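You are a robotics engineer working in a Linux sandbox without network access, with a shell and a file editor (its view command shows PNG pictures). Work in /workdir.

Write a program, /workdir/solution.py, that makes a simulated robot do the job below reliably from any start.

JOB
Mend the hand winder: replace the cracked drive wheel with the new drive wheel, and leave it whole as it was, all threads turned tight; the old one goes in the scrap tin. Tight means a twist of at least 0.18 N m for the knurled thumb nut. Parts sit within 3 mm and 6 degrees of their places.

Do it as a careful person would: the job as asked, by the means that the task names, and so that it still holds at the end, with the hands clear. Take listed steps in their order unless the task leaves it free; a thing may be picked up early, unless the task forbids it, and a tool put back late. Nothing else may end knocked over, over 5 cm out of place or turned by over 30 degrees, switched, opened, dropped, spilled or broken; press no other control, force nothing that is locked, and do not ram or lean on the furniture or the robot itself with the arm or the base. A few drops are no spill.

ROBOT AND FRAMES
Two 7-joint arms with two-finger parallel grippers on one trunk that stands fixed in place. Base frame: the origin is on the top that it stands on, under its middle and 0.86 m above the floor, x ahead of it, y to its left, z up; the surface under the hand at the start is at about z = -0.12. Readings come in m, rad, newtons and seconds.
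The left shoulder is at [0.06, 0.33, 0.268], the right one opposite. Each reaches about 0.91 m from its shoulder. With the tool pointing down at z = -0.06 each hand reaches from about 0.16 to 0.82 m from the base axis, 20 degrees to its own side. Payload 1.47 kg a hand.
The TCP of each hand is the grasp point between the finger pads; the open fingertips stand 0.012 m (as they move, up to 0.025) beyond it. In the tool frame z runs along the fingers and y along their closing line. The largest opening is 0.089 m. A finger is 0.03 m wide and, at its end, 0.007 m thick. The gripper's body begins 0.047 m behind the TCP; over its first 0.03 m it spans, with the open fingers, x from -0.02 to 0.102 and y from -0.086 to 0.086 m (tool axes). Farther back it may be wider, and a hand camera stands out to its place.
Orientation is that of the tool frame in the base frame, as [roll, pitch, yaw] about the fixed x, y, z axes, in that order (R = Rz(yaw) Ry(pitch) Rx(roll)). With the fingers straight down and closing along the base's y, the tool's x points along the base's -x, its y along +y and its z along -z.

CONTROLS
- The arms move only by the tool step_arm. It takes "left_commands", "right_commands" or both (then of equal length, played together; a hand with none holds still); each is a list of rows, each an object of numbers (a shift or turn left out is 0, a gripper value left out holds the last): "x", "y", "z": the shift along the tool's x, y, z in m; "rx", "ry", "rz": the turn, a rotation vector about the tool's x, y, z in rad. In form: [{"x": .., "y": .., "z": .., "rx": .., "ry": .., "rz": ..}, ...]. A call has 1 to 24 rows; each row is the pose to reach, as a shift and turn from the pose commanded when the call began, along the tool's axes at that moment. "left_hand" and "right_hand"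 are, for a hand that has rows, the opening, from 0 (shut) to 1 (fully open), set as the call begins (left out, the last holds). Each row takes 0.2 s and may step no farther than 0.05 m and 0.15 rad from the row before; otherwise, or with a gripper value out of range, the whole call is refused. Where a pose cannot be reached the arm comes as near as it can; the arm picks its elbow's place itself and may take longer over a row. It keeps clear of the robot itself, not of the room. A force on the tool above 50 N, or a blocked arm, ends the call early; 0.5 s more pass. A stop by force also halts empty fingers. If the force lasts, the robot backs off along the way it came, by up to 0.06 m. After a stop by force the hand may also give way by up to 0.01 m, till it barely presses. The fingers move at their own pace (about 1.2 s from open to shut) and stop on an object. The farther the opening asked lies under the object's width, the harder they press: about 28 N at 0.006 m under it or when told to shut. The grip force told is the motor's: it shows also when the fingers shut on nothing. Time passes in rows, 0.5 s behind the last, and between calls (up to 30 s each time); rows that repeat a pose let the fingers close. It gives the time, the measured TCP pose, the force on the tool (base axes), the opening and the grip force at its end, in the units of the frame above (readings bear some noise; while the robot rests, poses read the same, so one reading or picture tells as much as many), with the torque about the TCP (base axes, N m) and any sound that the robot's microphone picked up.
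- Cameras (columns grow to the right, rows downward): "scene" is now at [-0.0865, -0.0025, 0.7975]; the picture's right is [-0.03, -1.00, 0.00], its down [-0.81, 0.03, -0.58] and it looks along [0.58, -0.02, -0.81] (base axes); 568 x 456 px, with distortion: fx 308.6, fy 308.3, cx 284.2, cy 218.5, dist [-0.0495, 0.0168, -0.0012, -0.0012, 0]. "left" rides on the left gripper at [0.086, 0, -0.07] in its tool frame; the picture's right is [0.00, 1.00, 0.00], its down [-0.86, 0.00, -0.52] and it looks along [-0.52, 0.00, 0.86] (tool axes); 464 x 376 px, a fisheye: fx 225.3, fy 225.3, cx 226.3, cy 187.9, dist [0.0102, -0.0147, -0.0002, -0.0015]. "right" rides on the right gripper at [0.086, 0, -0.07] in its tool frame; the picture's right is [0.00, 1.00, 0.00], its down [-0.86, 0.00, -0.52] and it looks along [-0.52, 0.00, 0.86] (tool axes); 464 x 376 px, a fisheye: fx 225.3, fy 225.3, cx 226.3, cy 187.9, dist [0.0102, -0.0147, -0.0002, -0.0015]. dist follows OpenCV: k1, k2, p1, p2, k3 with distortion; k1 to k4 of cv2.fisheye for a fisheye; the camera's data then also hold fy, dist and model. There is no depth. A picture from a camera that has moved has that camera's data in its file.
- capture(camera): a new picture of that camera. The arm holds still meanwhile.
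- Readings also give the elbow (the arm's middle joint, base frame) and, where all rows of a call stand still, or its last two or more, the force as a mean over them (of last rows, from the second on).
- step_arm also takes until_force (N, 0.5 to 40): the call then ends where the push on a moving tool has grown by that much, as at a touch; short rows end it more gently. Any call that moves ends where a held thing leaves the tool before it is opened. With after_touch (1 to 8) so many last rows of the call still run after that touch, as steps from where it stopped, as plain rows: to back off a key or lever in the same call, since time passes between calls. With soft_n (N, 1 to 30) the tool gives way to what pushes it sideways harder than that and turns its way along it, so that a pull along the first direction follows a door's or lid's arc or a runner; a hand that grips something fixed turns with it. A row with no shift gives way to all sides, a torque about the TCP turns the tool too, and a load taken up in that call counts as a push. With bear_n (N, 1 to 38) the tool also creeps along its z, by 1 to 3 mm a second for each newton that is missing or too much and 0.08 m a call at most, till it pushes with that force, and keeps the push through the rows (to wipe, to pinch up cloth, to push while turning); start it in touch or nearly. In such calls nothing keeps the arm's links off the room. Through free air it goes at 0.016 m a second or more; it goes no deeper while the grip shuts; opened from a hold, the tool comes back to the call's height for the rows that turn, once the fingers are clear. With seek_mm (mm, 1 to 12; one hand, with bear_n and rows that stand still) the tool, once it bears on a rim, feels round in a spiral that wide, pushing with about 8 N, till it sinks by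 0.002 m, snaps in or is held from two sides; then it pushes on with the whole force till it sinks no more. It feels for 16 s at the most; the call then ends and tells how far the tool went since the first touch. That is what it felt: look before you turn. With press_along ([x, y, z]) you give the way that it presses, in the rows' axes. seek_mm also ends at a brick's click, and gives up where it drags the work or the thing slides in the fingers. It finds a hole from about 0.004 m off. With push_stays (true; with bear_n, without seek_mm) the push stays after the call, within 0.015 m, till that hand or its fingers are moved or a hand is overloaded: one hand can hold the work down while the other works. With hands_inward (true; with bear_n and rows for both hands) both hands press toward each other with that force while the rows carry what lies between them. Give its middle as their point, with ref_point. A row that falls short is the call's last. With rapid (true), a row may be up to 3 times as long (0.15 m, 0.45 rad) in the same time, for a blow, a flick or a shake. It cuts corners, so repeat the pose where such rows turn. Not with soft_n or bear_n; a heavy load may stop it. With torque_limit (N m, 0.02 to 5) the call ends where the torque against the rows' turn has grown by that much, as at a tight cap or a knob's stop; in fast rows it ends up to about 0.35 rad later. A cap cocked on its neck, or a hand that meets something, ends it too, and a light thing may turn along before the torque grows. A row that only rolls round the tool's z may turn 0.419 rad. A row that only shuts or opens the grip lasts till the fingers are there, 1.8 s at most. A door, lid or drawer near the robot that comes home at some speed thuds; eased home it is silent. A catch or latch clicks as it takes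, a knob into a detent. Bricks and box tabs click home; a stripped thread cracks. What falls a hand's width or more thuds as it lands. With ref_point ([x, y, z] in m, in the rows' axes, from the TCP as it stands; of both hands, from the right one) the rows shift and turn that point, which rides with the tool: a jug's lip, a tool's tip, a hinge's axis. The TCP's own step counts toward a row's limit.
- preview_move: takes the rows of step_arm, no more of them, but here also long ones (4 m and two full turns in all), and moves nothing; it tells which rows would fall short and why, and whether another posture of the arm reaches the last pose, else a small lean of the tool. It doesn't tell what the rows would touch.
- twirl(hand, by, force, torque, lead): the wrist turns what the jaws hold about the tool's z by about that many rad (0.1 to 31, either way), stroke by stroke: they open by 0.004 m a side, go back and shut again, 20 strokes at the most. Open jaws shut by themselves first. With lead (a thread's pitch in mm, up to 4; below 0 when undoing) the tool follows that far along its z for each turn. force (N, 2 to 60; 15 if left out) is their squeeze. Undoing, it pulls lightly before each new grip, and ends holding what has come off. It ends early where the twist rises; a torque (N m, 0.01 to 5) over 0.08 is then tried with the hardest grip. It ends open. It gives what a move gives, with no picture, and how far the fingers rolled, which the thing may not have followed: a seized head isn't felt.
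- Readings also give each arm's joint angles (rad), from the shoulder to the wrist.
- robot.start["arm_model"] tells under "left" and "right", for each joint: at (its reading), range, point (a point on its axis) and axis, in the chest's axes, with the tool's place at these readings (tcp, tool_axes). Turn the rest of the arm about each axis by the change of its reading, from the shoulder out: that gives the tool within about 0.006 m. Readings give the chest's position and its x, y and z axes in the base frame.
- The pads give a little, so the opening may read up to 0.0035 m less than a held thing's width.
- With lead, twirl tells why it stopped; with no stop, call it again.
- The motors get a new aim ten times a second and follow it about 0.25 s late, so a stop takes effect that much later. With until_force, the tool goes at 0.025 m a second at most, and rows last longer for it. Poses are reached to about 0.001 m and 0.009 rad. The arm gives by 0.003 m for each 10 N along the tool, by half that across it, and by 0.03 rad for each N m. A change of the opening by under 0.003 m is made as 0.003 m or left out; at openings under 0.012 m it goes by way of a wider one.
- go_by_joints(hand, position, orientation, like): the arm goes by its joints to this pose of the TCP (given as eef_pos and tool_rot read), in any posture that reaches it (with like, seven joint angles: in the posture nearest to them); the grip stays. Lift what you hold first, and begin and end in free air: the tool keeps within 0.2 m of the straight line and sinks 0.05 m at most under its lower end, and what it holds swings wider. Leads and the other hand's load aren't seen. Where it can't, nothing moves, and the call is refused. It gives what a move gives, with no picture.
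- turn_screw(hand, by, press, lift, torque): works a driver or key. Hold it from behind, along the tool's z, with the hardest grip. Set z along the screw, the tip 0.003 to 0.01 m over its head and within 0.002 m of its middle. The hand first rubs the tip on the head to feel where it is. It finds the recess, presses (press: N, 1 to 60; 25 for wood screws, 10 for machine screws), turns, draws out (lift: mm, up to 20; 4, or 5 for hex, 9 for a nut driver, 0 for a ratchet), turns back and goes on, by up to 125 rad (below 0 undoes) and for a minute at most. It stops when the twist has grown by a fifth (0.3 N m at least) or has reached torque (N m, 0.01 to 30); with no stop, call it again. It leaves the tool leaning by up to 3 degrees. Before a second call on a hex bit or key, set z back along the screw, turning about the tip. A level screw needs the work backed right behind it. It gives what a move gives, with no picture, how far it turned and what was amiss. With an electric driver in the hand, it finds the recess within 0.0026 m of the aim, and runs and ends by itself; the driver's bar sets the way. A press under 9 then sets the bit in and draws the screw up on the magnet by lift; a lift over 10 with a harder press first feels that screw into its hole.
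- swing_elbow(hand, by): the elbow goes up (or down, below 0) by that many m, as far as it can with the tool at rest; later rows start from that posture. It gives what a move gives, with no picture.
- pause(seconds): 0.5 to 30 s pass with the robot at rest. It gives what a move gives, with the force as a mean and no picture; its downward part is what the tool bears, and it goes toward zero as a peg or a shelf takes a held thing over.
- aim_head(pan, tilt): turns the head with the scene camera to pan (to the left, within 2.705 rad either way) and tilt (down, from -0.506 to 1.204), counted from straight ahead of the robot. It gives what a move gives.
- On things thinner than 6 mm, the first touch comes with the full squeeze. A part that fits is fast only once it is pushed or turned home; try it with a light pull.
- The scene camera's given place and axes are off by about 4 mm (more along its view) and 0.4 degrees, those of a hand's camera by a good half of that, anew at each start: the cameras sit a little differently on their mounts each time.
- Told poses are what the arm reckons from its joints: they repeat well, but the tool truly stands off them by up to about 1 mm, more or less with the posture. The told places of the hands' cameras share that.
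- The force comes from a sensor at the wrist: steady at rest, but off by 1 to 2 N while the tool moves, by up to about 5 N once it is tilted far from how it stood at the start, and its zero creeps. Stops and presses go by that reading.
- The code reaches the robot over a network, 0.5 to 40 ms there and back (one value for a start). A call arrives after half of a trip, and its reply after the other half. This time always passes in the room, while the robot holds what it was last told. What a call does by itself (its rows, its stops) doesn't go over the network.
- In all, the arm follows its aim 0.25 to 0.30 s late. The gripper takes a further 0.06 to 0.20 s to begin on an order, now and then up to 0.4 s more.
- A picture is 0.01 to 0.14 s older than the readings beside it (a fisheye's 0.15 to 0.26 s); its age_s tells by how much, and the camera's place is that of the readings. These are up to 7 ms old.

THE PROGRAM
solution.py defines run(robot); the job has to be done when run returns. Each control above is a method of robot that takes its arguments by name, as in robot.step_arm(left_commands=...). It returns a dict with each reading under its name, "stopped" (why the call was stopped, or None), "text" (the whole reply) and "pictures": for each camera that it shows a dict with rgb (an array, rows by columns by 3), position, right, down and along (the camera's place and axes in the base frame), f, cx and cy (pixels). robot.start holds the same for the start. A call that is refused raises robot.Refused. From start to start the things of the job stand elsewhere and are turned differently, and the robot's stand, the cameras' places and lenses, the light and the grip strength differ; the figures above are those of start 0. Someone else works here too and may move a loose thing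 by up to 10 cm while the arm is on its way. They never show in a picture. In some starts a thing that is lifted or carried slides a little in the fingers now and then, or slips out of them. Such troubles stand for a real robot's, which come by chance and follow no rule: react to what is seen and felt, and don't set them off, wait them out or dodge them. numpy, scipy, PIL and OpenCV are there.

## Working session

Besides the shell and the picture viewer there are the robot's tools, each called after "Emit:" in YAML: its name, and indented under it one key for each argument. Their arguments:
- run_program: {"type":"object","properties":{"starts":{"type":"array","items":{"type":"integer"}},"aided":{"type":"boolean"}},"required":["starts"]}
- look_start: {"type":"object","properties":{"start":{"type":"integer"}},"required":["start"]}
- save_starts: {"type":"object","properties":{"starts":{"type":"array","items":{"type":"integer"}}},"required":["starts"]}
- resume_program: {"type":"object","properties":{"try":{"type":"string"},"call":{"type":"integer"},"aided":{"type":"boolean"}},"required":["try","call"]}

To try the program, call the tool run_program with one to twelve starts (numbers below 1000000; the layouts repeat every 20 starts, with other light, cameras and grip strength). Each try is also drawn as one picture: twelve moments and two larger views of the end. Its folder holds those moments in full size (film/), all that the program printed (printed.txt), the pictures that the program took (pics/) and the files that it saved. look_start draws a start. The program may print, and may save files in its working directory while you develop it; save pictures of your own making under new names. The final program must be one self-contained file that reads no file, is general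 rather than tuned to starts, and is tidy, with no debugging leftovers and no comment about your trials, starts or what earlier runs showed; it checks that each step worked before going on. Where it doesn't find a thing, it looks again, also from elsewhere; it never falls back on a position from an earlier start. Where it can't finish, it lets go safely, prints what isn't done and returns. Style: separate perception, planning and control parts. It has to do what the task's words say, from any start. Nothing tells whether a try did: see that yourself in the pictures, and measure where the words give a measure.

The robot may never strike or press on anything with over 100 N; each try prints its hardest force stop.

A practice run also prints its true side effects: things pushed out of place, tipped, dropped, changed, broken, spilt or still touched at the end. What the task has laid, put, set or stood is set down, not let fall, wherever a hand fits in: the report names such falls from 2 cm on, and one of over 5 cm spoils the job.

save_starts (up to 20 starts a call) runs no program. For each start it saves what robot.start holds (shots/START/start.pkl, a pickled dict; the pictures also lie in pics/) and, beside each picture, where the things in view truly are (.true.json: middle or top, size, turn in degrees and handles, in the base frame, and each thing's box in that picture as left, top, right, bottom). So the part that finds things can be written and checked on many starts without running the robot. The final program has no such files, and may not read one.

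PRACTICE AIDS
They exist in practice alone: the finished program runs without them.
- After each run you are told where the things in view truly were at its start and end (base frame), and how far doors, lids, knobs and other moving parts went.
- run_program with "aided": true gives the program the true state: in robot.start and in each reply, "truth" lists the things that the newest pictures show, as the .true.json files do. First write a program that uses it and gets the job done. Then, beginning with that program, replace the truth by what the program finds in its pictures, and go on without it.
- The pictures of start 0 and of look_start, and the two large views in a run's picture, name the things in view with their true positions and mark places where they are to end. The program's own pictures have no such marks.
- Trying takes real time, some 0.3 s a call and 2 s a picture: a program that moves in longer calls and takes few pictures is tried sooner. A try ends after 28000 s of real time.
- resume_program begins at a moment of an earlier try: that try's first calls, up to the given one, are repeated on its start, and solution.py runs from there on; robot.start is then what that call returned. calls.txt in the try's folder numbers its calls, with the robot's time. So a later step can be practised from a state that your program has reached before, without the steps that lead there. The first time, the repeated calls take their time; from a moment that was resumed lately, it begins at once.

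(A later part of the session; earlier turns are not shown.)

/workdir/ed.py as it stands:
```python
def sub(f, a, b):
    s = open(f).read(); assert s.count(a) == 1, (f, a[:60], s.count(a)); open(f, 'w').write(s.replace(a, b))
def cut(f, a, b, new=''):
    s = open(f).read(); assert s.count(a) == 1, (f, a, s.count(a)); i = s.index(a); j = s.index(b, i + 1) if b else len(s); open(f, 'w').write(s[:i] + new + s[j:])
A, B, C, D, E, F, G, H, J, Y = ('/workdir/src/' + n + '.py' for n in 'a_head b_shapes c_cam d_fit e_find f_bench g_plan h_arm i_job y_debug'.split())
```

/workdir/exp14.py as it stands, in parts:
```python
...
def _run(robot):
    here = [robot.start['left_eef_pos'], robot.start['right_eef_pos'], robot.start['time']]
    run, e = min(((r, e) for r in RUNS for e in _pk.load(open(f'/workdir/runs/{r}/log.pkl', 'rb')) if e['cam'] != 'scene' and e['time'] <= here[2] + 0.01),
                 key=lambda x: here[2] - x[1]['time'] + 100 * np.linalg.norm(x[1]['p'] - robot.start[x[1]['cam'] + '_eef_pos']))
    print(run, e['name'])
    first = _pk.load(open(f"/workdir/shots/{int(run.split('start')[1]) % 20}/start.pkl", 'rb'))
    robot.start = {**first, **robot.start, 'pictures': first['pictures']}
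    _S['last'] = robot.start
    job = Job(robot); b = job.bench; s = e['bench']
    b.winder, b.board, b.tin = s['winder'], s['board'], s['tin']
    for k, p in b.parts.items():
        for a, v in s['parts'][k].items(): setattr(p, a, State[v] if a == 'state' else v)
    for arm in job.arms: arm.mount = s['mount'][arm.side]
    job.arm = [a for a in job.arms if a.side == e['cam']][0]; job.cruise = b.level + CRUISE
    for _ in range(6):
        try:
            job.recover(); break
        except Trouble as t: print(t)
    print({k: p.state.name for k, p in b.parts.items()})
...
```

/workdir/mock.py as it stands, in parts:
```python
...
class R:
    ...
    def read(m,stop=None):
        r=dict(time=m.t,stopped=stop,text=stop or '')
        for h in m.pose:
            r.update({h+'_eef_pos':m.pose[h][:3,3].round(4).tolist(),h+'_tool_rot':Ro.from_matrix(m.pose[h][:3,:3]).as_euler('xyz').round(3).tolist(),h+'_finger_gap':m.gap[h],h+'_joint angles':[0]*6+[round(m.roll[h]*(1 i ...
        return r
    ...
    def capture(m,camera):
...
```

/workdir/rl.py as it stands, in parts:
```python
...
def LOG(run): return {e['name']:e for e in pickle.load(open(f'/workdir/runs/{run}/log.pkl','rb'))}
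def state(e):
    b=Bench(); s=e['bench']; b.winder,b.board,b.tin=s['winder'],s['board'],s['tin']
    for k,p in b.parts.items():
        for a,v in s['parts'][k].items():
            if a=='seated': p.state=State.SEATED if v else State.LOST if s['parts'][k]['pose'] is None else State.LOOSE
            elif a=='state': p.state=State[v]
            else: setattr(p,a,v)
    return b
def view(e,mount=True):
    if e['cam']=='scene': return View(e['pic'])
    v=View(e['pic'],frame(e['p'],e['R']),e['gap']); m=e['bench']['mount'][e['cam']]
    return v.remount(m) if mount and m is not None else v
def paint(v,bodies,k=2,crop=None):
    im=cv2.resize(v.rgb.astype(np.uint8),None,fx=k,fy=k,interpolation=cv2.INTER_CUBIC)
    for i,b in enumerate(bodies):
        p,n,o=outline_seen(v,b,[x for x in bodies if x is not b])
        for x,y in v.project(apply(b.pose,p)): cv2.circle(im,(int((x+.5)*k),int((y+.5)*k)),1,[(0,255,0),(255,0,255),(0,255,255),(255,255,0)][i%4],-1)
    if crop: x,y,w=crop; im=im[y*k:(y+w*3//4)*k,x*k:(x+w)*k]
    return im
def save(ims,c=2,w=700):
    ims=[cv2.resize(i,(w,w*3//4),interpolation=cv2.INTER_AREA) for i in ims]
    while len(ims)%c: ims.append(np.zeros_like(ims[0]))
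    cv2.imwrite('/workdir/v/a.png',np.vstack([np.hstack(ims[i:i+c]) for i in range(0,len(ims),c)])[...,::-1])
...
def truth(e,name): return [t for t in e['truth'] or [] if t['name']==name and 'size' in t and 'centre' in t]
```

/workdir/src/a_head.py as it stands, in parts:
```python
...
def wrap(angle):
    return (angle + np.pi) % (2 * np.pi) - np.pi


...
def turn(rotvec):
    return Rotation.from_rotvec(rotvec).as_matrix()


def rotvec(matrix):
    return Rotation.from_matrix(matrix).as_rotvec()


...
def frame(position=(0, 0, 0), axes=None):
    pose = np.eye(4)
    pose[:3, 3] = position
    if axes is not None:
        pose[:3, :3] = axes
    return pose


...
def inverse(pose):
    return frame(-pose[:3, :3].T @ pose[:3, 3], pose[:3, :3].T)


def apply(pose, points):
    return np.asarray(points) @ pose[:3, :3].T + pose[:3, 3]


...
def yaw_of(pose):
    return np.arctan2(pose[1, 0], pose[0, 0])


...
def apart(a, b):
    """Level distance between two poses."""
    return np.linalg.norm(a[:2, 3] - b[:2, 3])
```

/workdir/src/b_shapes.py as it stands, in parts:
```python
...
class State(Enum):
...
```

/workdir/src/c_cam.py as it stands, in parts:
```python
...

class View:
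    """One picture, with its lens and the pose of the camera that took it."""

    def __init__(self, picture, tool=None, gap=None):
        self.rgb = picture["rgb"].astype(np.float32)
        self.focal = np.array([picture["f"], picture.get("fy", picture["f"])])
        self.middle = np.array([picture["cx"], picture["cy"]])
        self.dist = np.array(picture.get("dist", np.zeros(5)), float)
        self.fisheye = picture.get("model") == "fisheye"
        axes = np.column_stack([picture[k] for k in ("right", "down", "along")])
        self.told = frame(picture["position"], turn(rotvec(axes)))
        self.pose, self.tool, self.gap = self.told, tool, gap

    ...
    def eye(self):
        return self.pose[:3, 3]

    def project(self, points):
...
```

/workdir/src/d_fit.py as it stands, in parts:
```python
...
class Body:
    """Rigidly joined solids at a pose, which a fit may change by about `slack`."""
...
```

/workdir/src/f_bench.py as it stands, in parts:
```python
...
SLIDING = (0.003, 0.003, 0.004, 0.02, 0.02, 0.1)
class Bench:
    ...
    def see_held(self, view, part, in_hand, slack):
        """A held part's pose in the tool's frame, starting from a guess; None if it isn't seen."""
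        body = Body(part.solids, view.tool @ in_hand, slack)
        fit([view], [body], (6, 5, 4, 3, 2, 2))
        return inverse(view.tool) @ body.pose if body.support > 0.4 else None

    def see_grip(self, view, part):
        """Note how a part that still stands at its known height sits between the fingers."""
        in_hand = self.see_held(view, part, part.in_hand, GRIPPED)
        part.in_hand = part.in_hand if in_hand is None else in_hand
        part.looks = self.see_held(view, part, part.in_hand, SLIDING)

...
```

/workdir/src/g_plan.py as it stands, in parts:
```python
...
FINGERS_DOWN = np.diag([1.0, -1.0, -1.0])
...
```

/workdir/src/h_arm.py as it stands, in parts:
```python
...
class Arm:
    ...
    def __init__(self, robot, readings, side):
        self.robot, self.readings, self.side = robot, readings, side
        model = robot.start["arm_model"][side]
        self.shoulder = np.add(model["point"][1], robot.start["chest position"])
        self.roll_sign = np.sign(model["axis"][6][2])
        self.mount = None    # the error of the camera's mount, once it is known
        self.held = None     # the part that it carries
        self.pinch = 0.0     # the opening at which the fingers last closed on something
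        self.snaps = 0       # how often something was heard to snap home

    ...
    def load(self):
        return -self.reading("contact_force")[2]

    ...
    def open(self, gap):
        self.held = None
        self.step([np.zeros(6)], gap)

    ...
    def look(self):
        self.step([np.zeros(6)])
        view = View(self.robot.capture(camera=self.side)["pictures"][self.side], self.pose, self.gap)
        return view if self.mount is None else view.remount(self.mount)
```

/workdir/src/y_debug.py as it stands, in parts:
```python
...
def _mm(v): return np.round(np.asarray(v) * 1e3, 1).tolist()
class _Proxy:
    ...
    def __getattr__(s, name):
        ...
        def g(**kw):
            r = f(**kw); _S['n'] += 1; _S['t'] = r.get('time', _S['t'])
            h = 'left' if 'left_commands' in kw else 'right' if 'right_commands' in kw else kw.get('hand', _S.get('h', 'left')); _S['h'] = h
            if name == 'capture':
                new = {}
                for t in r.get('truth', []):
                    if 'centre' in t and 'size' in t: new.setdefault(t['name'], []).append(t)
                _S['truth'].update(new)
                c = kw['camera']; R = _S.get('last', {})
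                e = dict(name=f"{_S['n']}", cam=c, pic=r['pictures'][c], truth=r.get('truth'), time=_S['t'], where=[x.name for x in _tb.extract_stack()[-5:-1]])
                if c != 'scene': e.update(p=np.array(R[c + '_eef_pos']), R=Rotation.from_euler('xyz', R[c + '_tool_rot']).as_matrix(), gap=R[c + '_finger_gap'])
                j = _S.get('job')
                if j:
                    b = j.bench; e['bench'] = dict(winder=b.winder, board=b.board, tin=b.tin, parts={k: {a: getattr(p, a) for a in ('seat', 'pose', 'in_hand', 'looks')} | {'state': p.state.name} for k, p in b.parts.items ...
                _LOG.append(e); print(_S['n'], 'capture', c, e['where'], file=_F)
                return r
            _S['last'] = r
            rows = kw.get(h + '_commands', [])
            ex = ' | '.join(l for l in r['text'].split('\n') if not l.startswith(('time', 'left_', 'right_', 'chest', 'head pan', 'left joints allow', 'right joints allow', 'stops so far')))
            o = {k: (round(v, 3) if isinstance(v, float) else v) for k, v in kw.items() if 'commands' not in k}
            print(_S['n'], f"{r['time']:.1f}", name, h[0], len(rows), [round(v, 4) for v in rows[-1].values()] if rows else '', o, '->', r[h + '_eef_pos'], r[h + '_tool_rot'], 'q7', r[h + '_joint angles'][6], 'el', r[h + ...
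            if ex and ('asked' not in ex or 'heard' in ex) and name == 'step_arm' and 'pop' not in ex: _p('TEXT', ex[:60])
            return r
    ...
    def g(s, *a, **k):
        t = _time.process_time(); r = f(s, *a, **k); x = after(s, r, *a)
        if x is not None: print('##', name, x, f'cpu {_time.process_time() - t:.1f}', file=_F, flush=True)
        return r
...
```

```bash
cd /workdir && for s in 40 41 44 47 48; do echo $s; grep -E "see_held.*nut|see_slide.*nut" runs/030_start$s/steps.txt | grep see_held | head -14 | sed 's/## see_held (.thumb nut by the//; s/cpu.*//' | cut -c1-80 | paste - - ; done
```

```text
40
 crank', ([-0.0, 0.5, 0.0], [0.0, 0.0, -0.0]), '') 	 crank', ([1.2, 0.1, -1.1], [-0.2, -1.9, -0.1]), '') 
 crank', ([-0.8, -1.6, -0.2], [-1.0, 0.9, -0.3]), '') 	 core', ([-0.8, 0.8, 0.0], [0.0, 0.0, 0.0]), '') 
 core', ([0.9, 0.1, -0.9], [0.4, -1.8, 0.3]), '') 	 core', ([-0.2, -2.0, -0.5], [-1.1, -0.8, -0.1]), '') 
 crank', ([-0.6, -1.0, 0.0], [0.0, -0.0, -0.0]), '') 	 crank', ([-0.2, -0.1, 0.1], [-0.2, 0.1, -0.1]), '') 
 crank', ([2.0, 1.4, -0.7], [1.0, -3.0, 0.4]), '') 	 crank', ([0.5, 0.3, -0.3], [0.5, -0.4, 0.2]), '') 
 crank', ([0.6, 0.2, -0.6], [0.5, -0.7, 0.3]), '') 	 core', ([-0.6, -0.8, 0.0], [-0.0, 0.0, -0.0]), '') 
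 core', ([-0.3, -0.1, 0.3], [-0.7, 0.9, -0.4]), '') 	 core', ([2.1, 1.7, -0.6], [0.4, -3.4, -0.2]), '') 
41
 crank', ([-1.7, 0.5, -0.0], [-0.0, -0.0, -0.0]), '') 	 crank', ([0.6, 0.0, -0.7], [-0.3, -0.8, -0.3]), '') 
 crank', ([1.5, 0.2, 0.5], [-0.5, -1.4, -0.5]), '') 	 core', ([-1.6, -0.3, -0.0], [0.0, -0.0, -0.0]), '') 
 core', ([0.1, -0.0, -0.1], [0.0, -0.3, -0.1]), '') 	 core', ([0.8, 1.7, -0.1], [0.8, -1.5, 0.1]), '') 
 crank', ([-0.4, 0.2, -0.0], [0.0, -0.0, -0.1]), '') 	 crank', ([-1.3, 0.3, 1.3], [-0.1, 3.2, 0.0]), '') 
 crank', ([-0.5, 0.1, -2.2], [1.0, 0.2, 0.7]), '') 	 crank', ([0.4, 0.0, -0.2], [0.2, -0.3, 0.1]), '') 
 crank', ([0.2, 0.3, -0.1], [0.2, -0.4, -0.0]), '') 	 crank', ([0.5, -0.1, -0.4], [-0.1, -0.4, -0.0]), '') 
 crank', ([0.4, 0.2, 0.1], [0.1, -0.7, 0.0]), '') 	 crank', ([0.3, 0.2, 0.3], [-0.3, -0.0, -0.3]), '') 
44
 crank', ([0.5, 1.4, -0.0], [0.0, -0.0, -0.0]), '') 	 crank', ([-0.0, 0.1, 0.1], [-0.5, 0.3, -0.4]), '') 
 crank', ([1.4, -1.9, -0.4], [-0.3, -2.6, 0.3]), '') 	 core', ([-0.4, 0.9, -0.0], [0.0, 0.0, -0.0]), '') 
 core', ([-0.0, 0.0, -0.0], [0.2, 0.0, -0.1]), '') 	 core', ([1.6, -1.6, -0.7], [-0.5, -2.4, -0.1]), '') 
 crank', ([-0.4, -0.4, -0.0], [-0.0, -0.0, 0.0]), '') 	 crank', ([0.7, -0.0, -0.7], [0.1, -2.3, 0.0]), '') 
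 crank', ([-0.4, 1.9, -0.3], [1.9, 0.4, 0.9]), '') 	 core', ([-0.7, -0.9, -0.0], [-0.0, 0.0, -0.0]), '') 
 core', ([0.5, -0.4, -0.9], [0.1, -1.9, 0.1]), '') 	 core', ([-0.9, 2.8, 0.2], [0.2, 1.0, -0.6]), '') 
 core', ([-0.5, 0.1, 0.1], [-0.5, 0.2, -0.5]), '') 	 core', ([-0.2, -0.2, 0.0], [-0.3, 0.1, -0.3]), '') 
47
 crank', ([0.3, 0.2, -0.0], [-0.0, 0.0, -0.0]), '') 	 crank', ([0.9, -0.0, -1.2], [-0.1, -2.1, -0.0]), '') 
 crank', ([0.1, -0.7, 0.0], [-0.1, -1.2, 0.1]), '') 	 core', ([-1.5, 0.4, 0.0], [-0.0, -0.0, -0.0]), '') 
 core', ([-0.5, 0.1, 0.6], [-0.8, 0.3, -0.6]), '') 	 core', ([1.4, -0.8, -1.5], [-0.9, -3.0, -0.5]), '') 
 crank', ([-0.6, -0.4, 0.0], [-0.0, -0.0, -0.0]), '') 	 crank', ([0.5, 0.0, -0.5], [-0.0, -1.3, -0.1]), '') 
 crank', ([0.2, 0.7, -0.1], [0.3, -0.3, -0.1]), '') 	 crank', ([0.8, 0.5, -0.6], [-0.0, -1.7, -0.2]), '') 
 crank', ([0.3, 1.1, -0.2], [1.3, -0.0, 0.6]), '') 	 crank', ([0.5, -0.3, -0.2], [0.0, -0.9, 0.1]), '') 
 crank', ([0.1, -0.8, -0.5], [-0.3, -0.0, -0.1]), '') 	 crank', ([0.4, -0.1, -0.3], [-0.3, -0.8, -0.3]), '') 
48
 crank', ([-0.7, 0.4, -0.0], [0.0, -0.0, -0.0]), '') 	 crank', ([0.2, 0.0, -0.2], [0.2, -0.1, 0.2]), '') 
 crank', ([1.3, -0.0, 0.4], [-0.7, -1.5, -0.5]), '') 	 core', ([-1.7, 0.0, 0.0], [0.0, -0.0, 0.0]), '') 
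 core', ([0.5, 0.1, -0.6], [0.3, -0.2, 0.1]), '') 	 core', ([1.3, 1.0, -0.5], [0.0, -2.4, -0.5]), '') 
 crank', ([-0.2, 1.0, 0.0], [0.0, -0.0, 0.0]), '') 	 crank', ([-1.1, -0.1, 1.1], [-0.1, 2.2, 0.2]), '') 
 crank', ([0.1, 0.1, -1.7], [0.5, -1.4, 0.1]), '') 	 crank', ([0.3, -0.1, 0.0], [-0.6, -0.8, -0.5]), '') 
 crank', ([0.3, -0.1, 0.1], [-0.7, -0.7, -0.5]), '') 	 crank', ([0.3, -0.2, 0.2], [-0.4, -0.7, -0.4]), '') 
 crank', ([-0.1, -0.1, 0.1], [-0.3, -0.3, -0.4]), '') 	 crank', ([-0.0, 0.1, -0.1], [-0.7, -0.3, -0.6]), '') 
```

```bash
cd /workdir && cat > t27.py <<'E'
import sys
exec(open('rl.py').read())
ims=[]
for a in sys.argv[1:]:
    run,n=a.split(':'); L=LOG(run); ks=[k for k,e in L.items() if e['cam']!='scene']; i=ks.index(n)
    for k in ks[i-1:i+1]:
        e=L[k]; v=view(e); nxt=L[ks[ks.index(k)+1]]; b=state(nxt); key=state(L[n]) and L[n]['bench']['held'][0]; p=b.parts[key]
        ims.append(paint(v,[Body(p.solids,v.tool@p.looks)],5,(166,135,120)))
save(ims,4,400)
E
python t27.py 030_start40:340 030_start41:338 030_start44:404 030_start47:185
```

```text
(no output)
```

View /workdir/v/a.png

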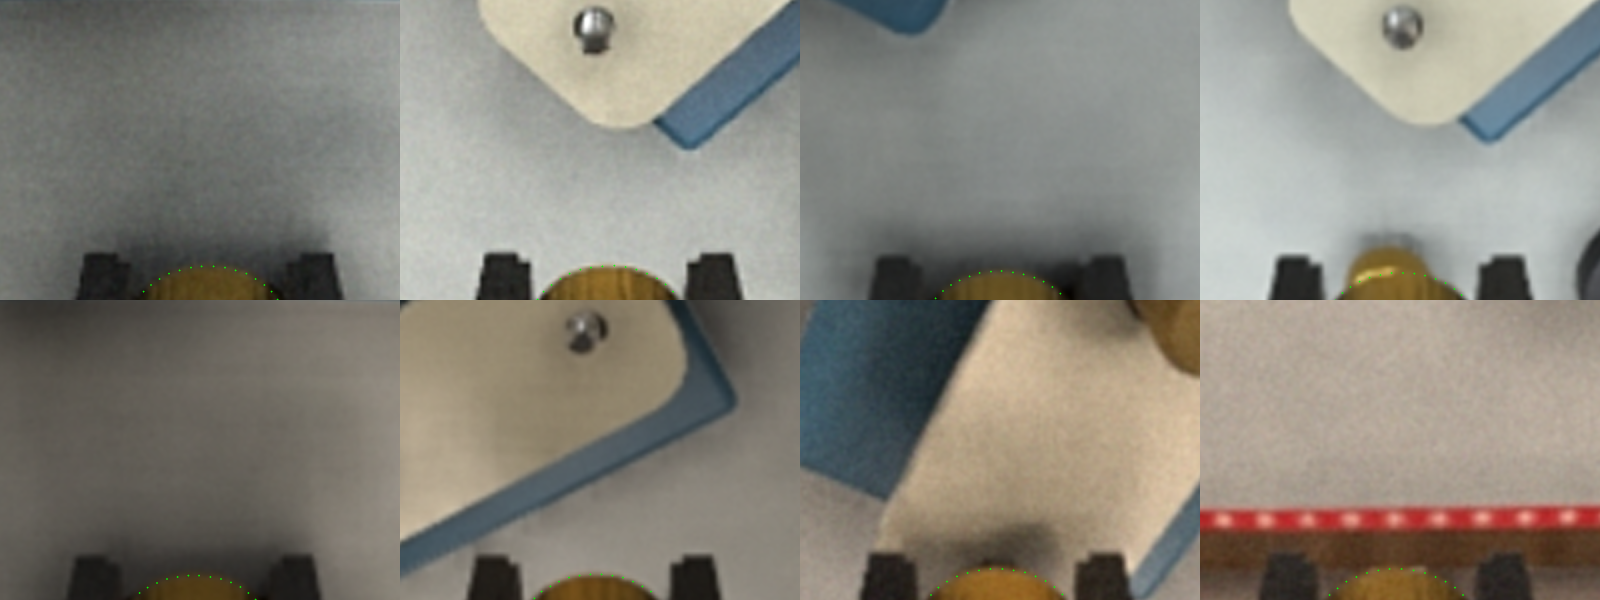

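```bash
cd /workdir && sed -i 's/(166,135,120)/(166,200,120)/' t27.py && python t27.py 030_start40:340 030_start41:338 030_start44:404 030_start47:185
```

```text
(no output)
```

View /workdir/v/a.png

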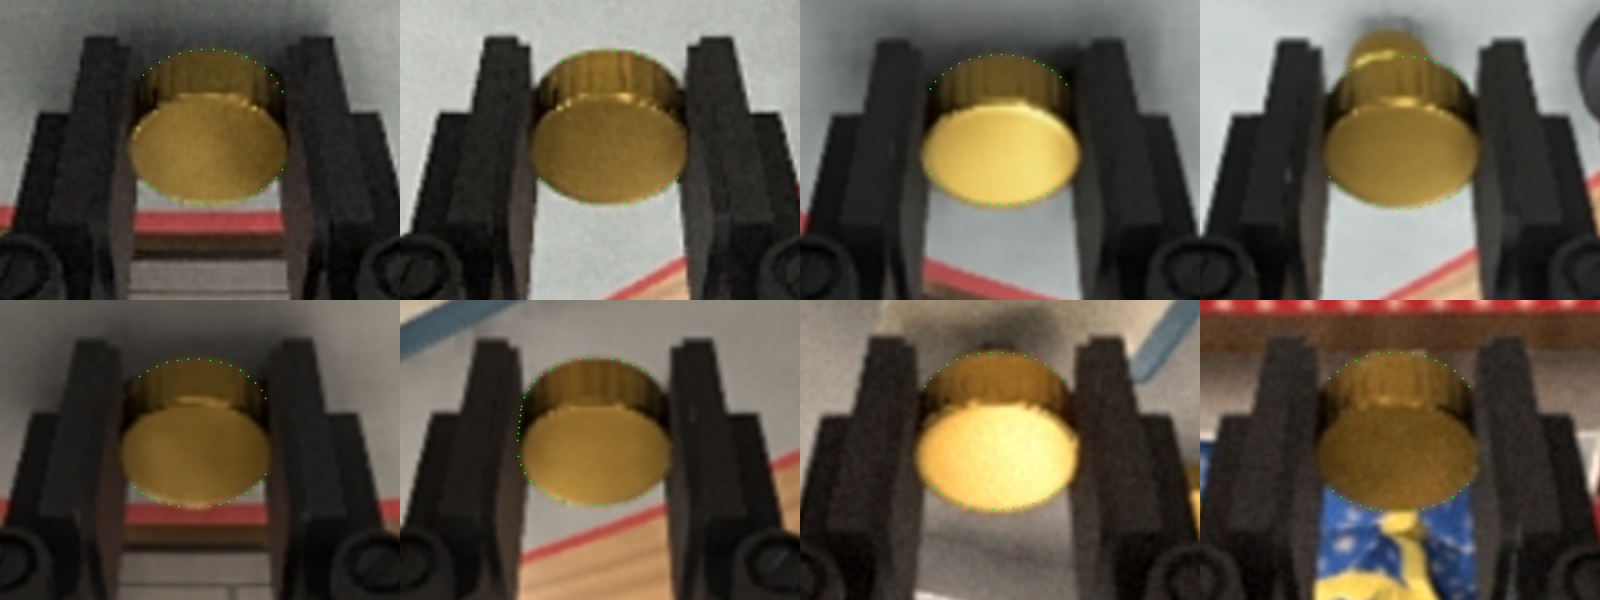

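```bash
cd /workdir && python - <<'E'
exec(open('rl.py').read())
np.set_printoptions(suppress=True,precision=2,linewidth=200)
for run in ('030_start40','030_start44','030_start41'):
    L=LOG(run); D=[]
    for k,e in L.items():
        if e['cam']=='scene': continue
        v=view(e,False); rel=inverse(v.tool)@v.told
        if not D: ref=rel
        D.append((int(k),e['cam'],*(rel[:3,3]*1e3),*(rotvec(rel[:3,:3]@ref[:3,:3].T)*1e3)))
    A=np.array([d[2:] for d in D]); print(run,A.mean(0),A.std(0))
    print([ (d[0],np.round(np.array(d[2:])-A.mean(0),1).tolist()) for d in D if d[0] in (333,340,397,404,331,338)])
e=L['338']; print({k:v for k,v in e['pic'].items() if k!='rgb'})
E
```

```text
030_start40 [ 86.06  -0.44 -70.68   0.69   0.63  -0.26] [0.81 0.66 0.22 0.94 0.98 0.53]
[(333, [-1.0, -0.6, -0.1, 0.9, 0.3, -0.3]), (340, [0.7, 0.8, -0.2, 0.4, -0.7, 0.5])]
030_start44 [ 86.21   0.16 -70.67   0.4    0.58   0.73] [0.61 0.91 0.23 0.75 0.65 0.68]
[(333, [0.1, -1.2, -0.0, -0.7, 0.7, -0.4]), (397, [0.5, -1.1, -0.1, 0.5, -0.1, 1.1]), (404, [-0.6, 1.2, -0.1, 1.1, 0.8, -0.3])]
030_start41 [ 85.55   0.41 -70.6   -0.83   0.65  -0.16] [0.63 0.53 0.21 0.7  0.84 0.65]
[(331, [1.0, 0.1, 0.1, 1.2, -1.0, 0.3]), (338, [-0.9, -0.2, -0.3, -1.2, 0.5, -1.1]), (404, [-0.8, -0.4, 0.1, 0.1, 0.3, -0.3])]
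{'position': array([ 0.54, -0.16,  0.07]), 'right': array([0.71, 0.71, 0.  ]), 'down': array([ 0.6 , -0.61,  0.52]), 'along': array([ 0.37, -0.36, -0.86]), 'f': 225.3, 'cx': 226.3, 'cy': 187.9, 'fy': 225.3, 'dist': array([ 0.01, -0.01, -0.  , -0.  ]), 'model': 'fisheye', 'age_s': 0.235}
```

```bash
cd /workdir && python - <<'E'
exec(open('rl.py').read())
np.set_printoptions(suppress=True,precision=2,linewidth=200)
for run in sorted(glob.glob('runs/030_*'))+sorted(glob.glob('runs/017_*'))[:3]:
    L=LOG(run[5:])
    for cam in ('left','right'):
        A=[];y=[];rot=[]
        for k,e in L.items():
            if e['cam']!=cam: continue
            v=view(e,False); A.append(np.c_[np.eye(3),v.tool[:3,:3]]); y.append((v.told[:3,3]-v.tool[:3,3])*1e3)
        if len(A)<6: continue
        A=np.vstack(A);y=np.concatenate(y)
        x=np.linalg.lstsq(np.vstack([A,[0,0,0,0,0,1]]),np.r_[y,-70],rcond=None)[0]
        print(run,cam,len(y)//3,'base',x[:3],'tool',x[3:],'res',(y-A@x).reshape(-1,3).std(0))
E
```

```text
runs/030_start40 left 8 base [-0.2   0.17  0.28] tool [ 85.64  -0.05 -70.  ] res [0.16 0.11 0.17]
runs/030_start40 right 53 base [-0.51  1.15  0.73] tool [ 85.66  -0.02 -70.  ] res [0.15 0.13 0.16]
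runs/030_start41 left 8 base [ 0.28 -0.19  0.2 ] tool [ 85.67   0.   -70.  ] res [0.13 0.26 0.12]
runs/030_start41 right 70 base [ 0.91 -0.26  0.66] tool [ 85.64  -0.03 -69.99] res [0.16 0.18 0.16]
runs/030_start42 left 59 base [-0.29 -0.06  0.27] tool [ 85.68   0.04 -70.  ] res [0.18 0.14 0.13]
runs/030_start43 left 11 base [-0.35  0.08  0.24] tool [ 85.78  -0.09 -69.99] res [0.13 0.14 0.13]
runs/030_start43 right 56 base [-0.88 -0.31  0.65] tool [ 85.66  -0.04 -70.  ] res [0.15 0.13 0.17]
runs/030_start44 left 8 base [0.42 0.24 0.27] tool [ 85.71  -0.05 -70.  ] res [0.11 0.14 0.11]
runs/030_start44 right 54 base [0.87 0.94 0.74] tool [ 85.67   0.01 -70.  ] res [0.17 0.19 0.18]
runs/030_start45 left 58 base [ 0.24 -0.09  0.29] tool [ 85.67  -0.02 -70.  ] res [0.14 0.15 0.19]
runs/030_start46 left 53 base [0.21 0.32 0.22] tool [ 85.72   0.05 -70.01] res [0.18 0.18 0.15]
runs/030_start47 left 81 base [ 0.21 -0.13  0.27] tool [ 85.67  -0.01 -70.01] res [0.17 0.15 0.15]
runs/030_start48 left 8 base [0.29 0.09 0.29] tool [ 85.72  -0.09 -70.  ] res [0.19 0.12 0.19]
runs/030_start48 right 99 base [0.9  0.14 0.67] tool [ 85.65  -0.02 -69.99] res [0.18 0.17 0.18]
runs/030_start49 left 56 base [0.05 0.24 0.01] tool [ 85.66   0.05 -70.25] res [0.16 0.18 0.16]
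runs/017_start0 right 26 base [-0.86 -0.26  0.63] tool [ 85.63   0.06 -70.  ] res [0.18 0.13 0.15]
runs/017_start1 left 20 base [0.39 0.11 0.33] tool [ 85.68  -0.18 -69.99] res [0.23 0.28 0.23]
runs/017_start1 right 29 base [0.97 0.31 0.71] tool [ 85.66   0.03 -70.  ] res [0.14 0.19 0.18]
runs/017_start10 left 55 base [-0.1  -0.37  0.28] tool [ 85.68  -0.07 -69.98] res [0.15 0.18 0.18]
```

```bash
cd /workdir && PYTHONPATH=. python - <<'E'
from ed import *
sub(C,'''class View:
    """One picture, with its lens and the pose of the camera that took it."""

    def __init__(self, picture, tool=None, gap=None):
''','''def camera_pose(picture):
    axes = np.column_stack([picture[k] for k in ("right", "down", "along")])
    return frame(picture["position"], turn(rotvec(axes)))


class View:
    """One picture with its lens.  A hand's `camera` pose is given in the frame of its `tool`."""

    def __init__(self, picture, tool=None, camera=None, gap=None):
''')
sub(C,'''        axes = np.column_stack([picture[k] for k in ("right", "down", "along")])
        self.told = frame(picture["position"], turn(rotvec(axes)))
        self.pose, self.tool, self.gap''','''        self.told = camera_pose(picture) if tool is None else tool @ camera
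        self.pose, self.tool, self.gap''')
sub(H,'''        self.mount = None    # the error of the camera's mount, once it is known
''','''        self.camera = inverse(self.pose) @ camera_pose(robot.start["pictures"][side])    # on the tool
        self.mount = None    # the error of that pose, once it is known
''')
sub(H,'''        view = View(self.robot.capture(camera=self.side)["pictures"][self.side], self.pose, self.gap)
''','''        self.readings.update(self.robot.capture(camera=self.side))
        view = View(self.readings["pictures"][self.side], self.pose, self.camera, self.gap)
''')
sub(Y,"""mount={a.side: a.mount for a in j.arms},""","""mount={a.side: a.mount for a in j.arms}, camera={a.side: a.camera for a in j.arms},""")
sub(Y,"""R = _S.get('last', {})
""","""R = r; _S['drift'] = None if c == 'scene' else _mm(np.subtract(r[c + '_eef_pos'], _S.get('last', r)[c + '_eef_pos']))
""")
sub(Y,"""print(_S['n'], 'capture', c, e['where'], file=_F)""","""print(_S['n'], 'capture', c, e['where'], _S['drift'], file=_F)""")
sub('rl.py',"""    v=View(e['pic'],frame(e['p'],e['R']),e['gap']); m=""","""    tool=frame(e['p'],e['R']); cam=e['bench'].get('camera',{}).get(e['cam'],CAM0)
    v=View(e['pic'],tool,cam,e['gap']); m=""")
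sub('rl.py',"def view(e","CAM0=inverse(frame([0.4501,0.107,0.1999],FINGERS_DOWN@turn([0,0,np.pi])))@camera_pose(pickle.load(open('/workdir/shots/0/start.pkl','rb'))['pictures']['left'])\ndef view(e")
sub('exp14.py',"for arm in job.arms: arm.mount = s['mount'][arm.side]","for arm in job.arms: arm.mount, arm.camera = s['mount'][arm.side], s['camera'][arm.side]")
E
cat > t28.py <<'E'
# replay of held-part fits: apparent slide between the grip picture and later ones
import sys
exec(open('rl.py').read())
np.set_printoptions(suppress=True,precision=1,linewidth=200)
R={}
for run in sorted(glob.glob('runs/'+sys.argv[1])):
    L=list(LOG(run[5:]).values()); L=[e for e in L if e['cam']!='scene']
    looks=None
    for e,nxt in zip(L,L[1:]):
        w=e['where']
        if w[-2]=='take':
            b=state(e); v=view(e); key=min((k for k,p in b.parts.items() if p.pose is not None),key=lambda k:apart(b.parts[k].pose,v.tool)+abs(b.parts[k].width-e['gap'])*5+0.05*(k=='old' and b.parts[k].state is State.SCRAPPED))
            p=b.parts[key]
            if p.in_hand is None: continue
            b.see_grip(v,p); looks=p.looks; g=p.in_hand
            R.setdefault(key[:3]+' grip',[]).append(np.r_[g[:2,3],(looks-g)[2,3]]*1e3)
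        elif w[-2] in('park','peek','insert') and looks is not None and e['bench']['held']==[key]:
            l=b.see_held(view(e),p,looks,SLIDING)
            if l is None: print(run,e['name'],key,'None'); continue
            d=(l-looks)[:3,3]*1e3; m=np.abs(apply(l,p.corners)-apply(looks,p.corners)).max()*1e3
            R.setdefault(key[:3],[]).append(np.r_[d,m])
            if m>1.5: print(run,e['name'],key,w[-2],d,rotvec(l[:3,:3]@looks[:3,:3].T)*1e3)
for k,A in sorted(R.items()): A=np.array(A); print(k,len(A),'mean',A.mean(0),'std',A.std(0),'max',np.abs(A).max(0))
E
OMP_NUM_THREADS=1 python t28.py '030_*' | tail -50
```

```text
runs/030_start41 338 nut_a peek [ 0.9 -0.  -1.7] [ 1.1 -1.2  0.8]
runs/030_start41 346 nut_a insert [ 1.2 -0.1 -1.7] [ 0.7 -2.2  0.6]
runs/030_start41 353 nut_a insert [ 1.2 -0.2 -1.7] [ 0.7 -2.4  0.6]
runs/030_start41 360 nut_a insert [ 1.2 -0.2 -1.8] [ 0.3 -2.4  0.3]
runs/030_start41 367 nut_a insert [ 1.3 -0.2 -1.7] [-0.  -2.4  0.1]
runs/030_start41 374 nut_a insert [ 1.2 -0.1 -1.5] [-0.3 -1.7 -0.1]
runs/030_start41 381 nut_a insert [ 1.3 -0.1 -1.7] [ 0.2 -2.6  0.2]
runs/030_start41 388 nut_a insert [ 1.2 -0.1 -1.6] [ 0.  -2.1  0.2]
runs/030_start41 395 nut_a insert [ 1.2 -0.1 -1.6] [ 0.2 -2.2  0.2]
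runs/030_start41 402 nut_a insert [ 1.2 -0.2 -1.7] [-0.5 -2.4 -0.3]
runs/030_start41 404 nut_a insert [ 1.3 -0.1 -1.8] [-0.4 -2.4 -0.2]
runs/030_start45 383 nut_b peek [-0.2 -0.3 -1.9] [-0.4 -0.9 -0.3]
runs/030_start48 711 crank peek [-0.  -0.1  0.2] [  0.1   7.3 -98.3]
cor 20 mean [ 0.2  0.  -0.1  0.8] std [0.8 0.1 0.5 0.3] max [1.2 0.3 0.9 1.2]
cor grip 20 mean [-0.1 -0.   0.1] std [0.6 0.2 0.5] max [0.9 0.4 0.8]
cra 20 mean [-0.1  0.   0.1  0.4] std [0.2 0.1 0.1 0.6] max [0.4 0.2 0.4 2.8]
cra grip 20 mean [ 0.1 -0.   0.4] std [0.8 0.1 0.3] max [1.7 0.2 0.8]
new 10 mean [-0.  -0.  -0.   0.2] std [0.1 0.  0.2 0.1] max [0.2 0.1 0.4 0.4]
new grip 10 mean [-2.4  0.  -0.6] std [4.  0.2 0.3] max [12.8  0.4  1.2]
nut 91 mean [ 0.5 -0.  -0.7  0.7] std [0.4 0.1 0.6 0.5] max [1.3 0.4 1.9 1.9]
nut grip 43 mean [-0.2 -0.  -0.1] std [0.7 0.1 0.6] max [1.7 0.3 1.7]
old 11 mean [0.1 0.1 0.  0.4] std [0.2 0.2 0.3 0.2] max [0.3 0.3 0.9 0.9]
old grip 10 mean [-0.4 -0.3 -1. ] std [0.5 0.3 0.2] max [1.4 0.7 1.3]
pla 20 mean [ 0.  -0.  -0.1  0.3] std [0.1 0.1 0.1 0.2] max [0.2 0.1 0.2 0.6]
pla grip 20 mean [-0.2 -0.   0. ] std [0.8 0.1 0.3] max [1.6 0.2 0.7]
```

```bash
cd /workdir && python - <<'E'
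exec(open('rl.py').read())
np.set_printoptions(suppress=True,precision=1,linewidth=200)
N={'core':'winding core','crank':'hand crank','plate':'bridge plate','old':'cracked drive wheel','new':'drive wheel','nut_a':'knurled thumb nut','nut_b':'knurled thumb nut'}
tot=0
for run in sorted(glob.glob('runs/01[0-9]_*')+glob.glob('runs/02[01]_*')):
    try: L=[e for e in LOG(run[5:]).values() if e['cam']!='scene' and 'where' in e and 'bench' in e]
    except Exception as x: continue
    for a,e in zip(L,L[1:]):
        if a['where'][-2]=='take' and e['where'][-2] in('park','peek') and e['bench'].get('held'):
            key=e['bench']['held'][0]; r=[]
            for x in (a,e):
                ts=truth(x,N[key])
                if not ts: break
                t=min(ts,key=lambda t:np.linalg.norm(t['centre']-x['p'])); r.append((x['R'].T@(t['centre']-x['p'])*1e3,np.degrees(wrap(np.radians(t['yaw'])-yaw_of(frame(axes=x['R'])))),t['tilt']))
            if len(r)==2:
                tot+=1; d=r[1][0]-r[0][0]; dy=(r[1][1]-r[0][1]+180)%360-180
                if abs(d[2])>1.5 or np.linalg.norm(d[:2])>2.8 or abs(dy)>2 or abs(r[1][2]-r[0][2])>2: print(run,e['name'],key,d,round(dy),r[0][2],r[1][2])
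print(tot)
E
```

```text
runs/014_start0 210 plate [-0.2 -0.1  7.3] 0 0 24
runs/014_start13 255 new [-1.5 -2.7 -0.4] -1 25 0
runs/017_start11 53 core [ 3.9 -0.2 -0.4] 0 0 0
runs/017_start11 129 nut_a [1.7 2.6 0.1] 0 0 0
runs/017_start11 183 nut_b [1.7 3.  0.8] 0 0 1
runs/017_start11 231 old [ 2.8 -2.3 -0.6] 0 1 1
runs/017_start11 336 nut_a [-3.  -1.9  0.3] 0 0 1
runs/017_start11 392 nut_b [-3.3 -1.9  0.3] 1 0 0
runs/017_start11 480 core [-3.4  0.1 -0.2] 0 0 0
runs/017_start2 468 core [-1.6 -2.4 -0.2] -1 0 1
runs/017_start8 148 nut_a [-0.2 -0.1 -0.1] 2 0 1
runs/017_start8 251 old [-0.2 -0.1  0.4] 5 1 1
runs/020_start0 600 crank [ 0.4 -1.  -0. ] -6 0 1
runs/020_start5 231 old [0.8 0.2 0.6] 4 0 0
runs/020_start9 73 crank [-0.5  0.8 -0.1] 4 0 0
runs/021_start22 195 nut_a [ 1.  -0.8 -1.2] -3 0 0
runs/021_start29 398 new [0.1 0.7 0. ] 3 24 1
runs/021_start34 575 new [ 1.5 -0.  -0.5] -5 0 0
200
```

```bash
cd /workdir && python - <<'E'
s=open('t28.py').read()
s=s.replace("m=np.abs(apply(l,p.corners)-apply(looks,p.corners)).max()*1e3","v=view(e); m=np.linalg.norm(v.project(apply(v.tool@l,p.corners))-v.project(apply(v.tool@looks,p.corners)),axis=1).max()").replace("m>1.5","m>1.0").replace("key,w[-2],d,","key,w[-2],round(m,1),d,").replace('precision=1','precision=2')
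open('t28.py','w').write(s)
E
(OMP_NUM_THREADS=1 python t28.py '030_*' | tail -30) & (OMP_NUM_THREADS=1 python t28.py '02[01]_*' > /tmp/o2.txt); wait; tail -40 /tmp/o2.txt | grep -v grip
```

```text
runs/030_start40 235 old peek 1.9 [0.22 0.14 0.91] [ 0.82 -0.81  0.41]
runs/030_start41 338 nut_a peek 1.2 [ 0.93 -0.02 -1.67] [ 1.08 -1.2   0.79]
runs/030_start41 353 nut_a insert 1.1 [ 1.2  -0.18 -1.75] [ 0.68 -2.44  0.55]
runs/030_start41 360 nut_a insert 1.1 [ 1.22 -0.16 -1.82] [ 0.28 -2.4   0.27]
runs/030_start41 402 nut_a insert 1.0 [ 1.23 -0.15 -1.72] [-0.52 -2.37 -0.33]
runs/030_start42 473 core peek 1.3 [ 1.2   0.13 -0.69] [-0.76 -0.31  0.12]
runs/030_start43 270 old peek 1.0 [ 0.11  0.12 -0.11] [ 6.64 -0.76 -0.1 ]
runs/030_start45 383 nut_b peek 2.9 [-0.16 -0.27 -1.86] [-0.36 -0.9  -0.26]
runs/030_start46 446 core peek 1.2 [ 1.03  0.17 -0.39] [-0.31  0.42 -0.31]
runs/030_start48 711 crank peek 6.2 [-0.02 -0.09  0.18] [  0.09   7.34 -98.28]
runs/030_start48 773 core peek 1.2 [ 1.02  0.33 -0.56] [-4.47  0.64  0.19]
cor 20 mean [ 0.22  0.05 -0.06  0.81] std [0.75 0.1  0.52 0.25] max [1.2  0.33 0.88 1.28]
cor grip 20 mean [-0.15 -0.02  0.12] std [0.56 0.17 0.49] max [0.92 0.45 0.81]
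cra 20 mean [-0.1   0.02  0.1   0.72] std [0.15 0.08 0.13 1.28] max [0.37 0.18 0.42 6.23]
cra grip 20 mean [ 0.09 -0.02  0.36] std [0.76 0.12 0.28] max [1.67 0.24 0.83]
new 10 mean [-0.04 -0.01 -0.04  0.25] std [0.1  0.03 0.15 0.17] max [0.2  0.07 0.4  0.6 ]
new grip 10 mean [-2.38  0.02 -0.56] std [4.03 0.2  0.33] max [12.83  0.43  1.23]
nut 91 mean [ 0.53 -0.02 -0.65  0.53] std [0.42 0.12 0.61 0.36] max [1.31 0.39 1.86 2.91]
nut grip 43 mean [-0.18 -0.02 -0.06] std [0.66 0.14 0.6 ] max [1.67 0.33 1.7 ]
old 11 mean [0.05 0.09 0.03 0.7 ] std [0.22 0.16 0.33 0.42] max [0.31 0.27 0.91 1.91]
old grip 10 mean [-0.39 -0.32 -0.96] std [0.53 0.32 0.23] max [1.37 0.66 1.3 ]
pla 20 mean [ 0.01 -0.01 -0.06  0.39] std [0.08 0.05 0.06 0.16] max [0.18 0.1  0.2  0.82]
pla grip 20 mean [-0.18 -0.04  0.03] std [0.75 0.08 0.32] max [1.64 0.19 0.65]
runs/020_start0 250 plate park 1.3 [ 0.3   0.05 -0.51] [ 2.14  7.37 -0.43]
runs/020_start0 600 crank peek 5.5 [-0.53 -0.02  0.64] [-1.19  1.73 94.19]
runs/020_start0 634 core peek 2.0 [ 1.24 -0.   -1.7 ] [-4.92  2.9   0.65]
runs/020_start19 675 core peek 1.0 [ 0.95  0.27 -0.59] [-3.9   0.82  0.06]
runs/020_start5 231 old peek 1.9 [0.01 0.09 1.09] [ 0.43 -1.61  0.05]
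runs/020_start9 73 crank park 3.9 [-0.17  0.2   0.24] [  3.29   2.72 -68.9 ]
runs/021_start22 53 core park 1.1 [-0.49 -0.01  0.6 ] [-5.05  0.03 -0.73]
runs/021_start22 291 old peek 1.6 [-0.26  0.37  0.01] [ 6.23 -1.02 -0.08]Traceback (most recent call last):
  File "/workdir/t28.py", line 16, in <module>
    R.setdefault(key[:3]+' grip',[]).append(np.r_[g[:2,3],(looks-g)[2,3]]*1e3)
                                                           ~~~~~^~
TypeError: unsupported operand type(s) for -: 'NoneType' and 'float'
```

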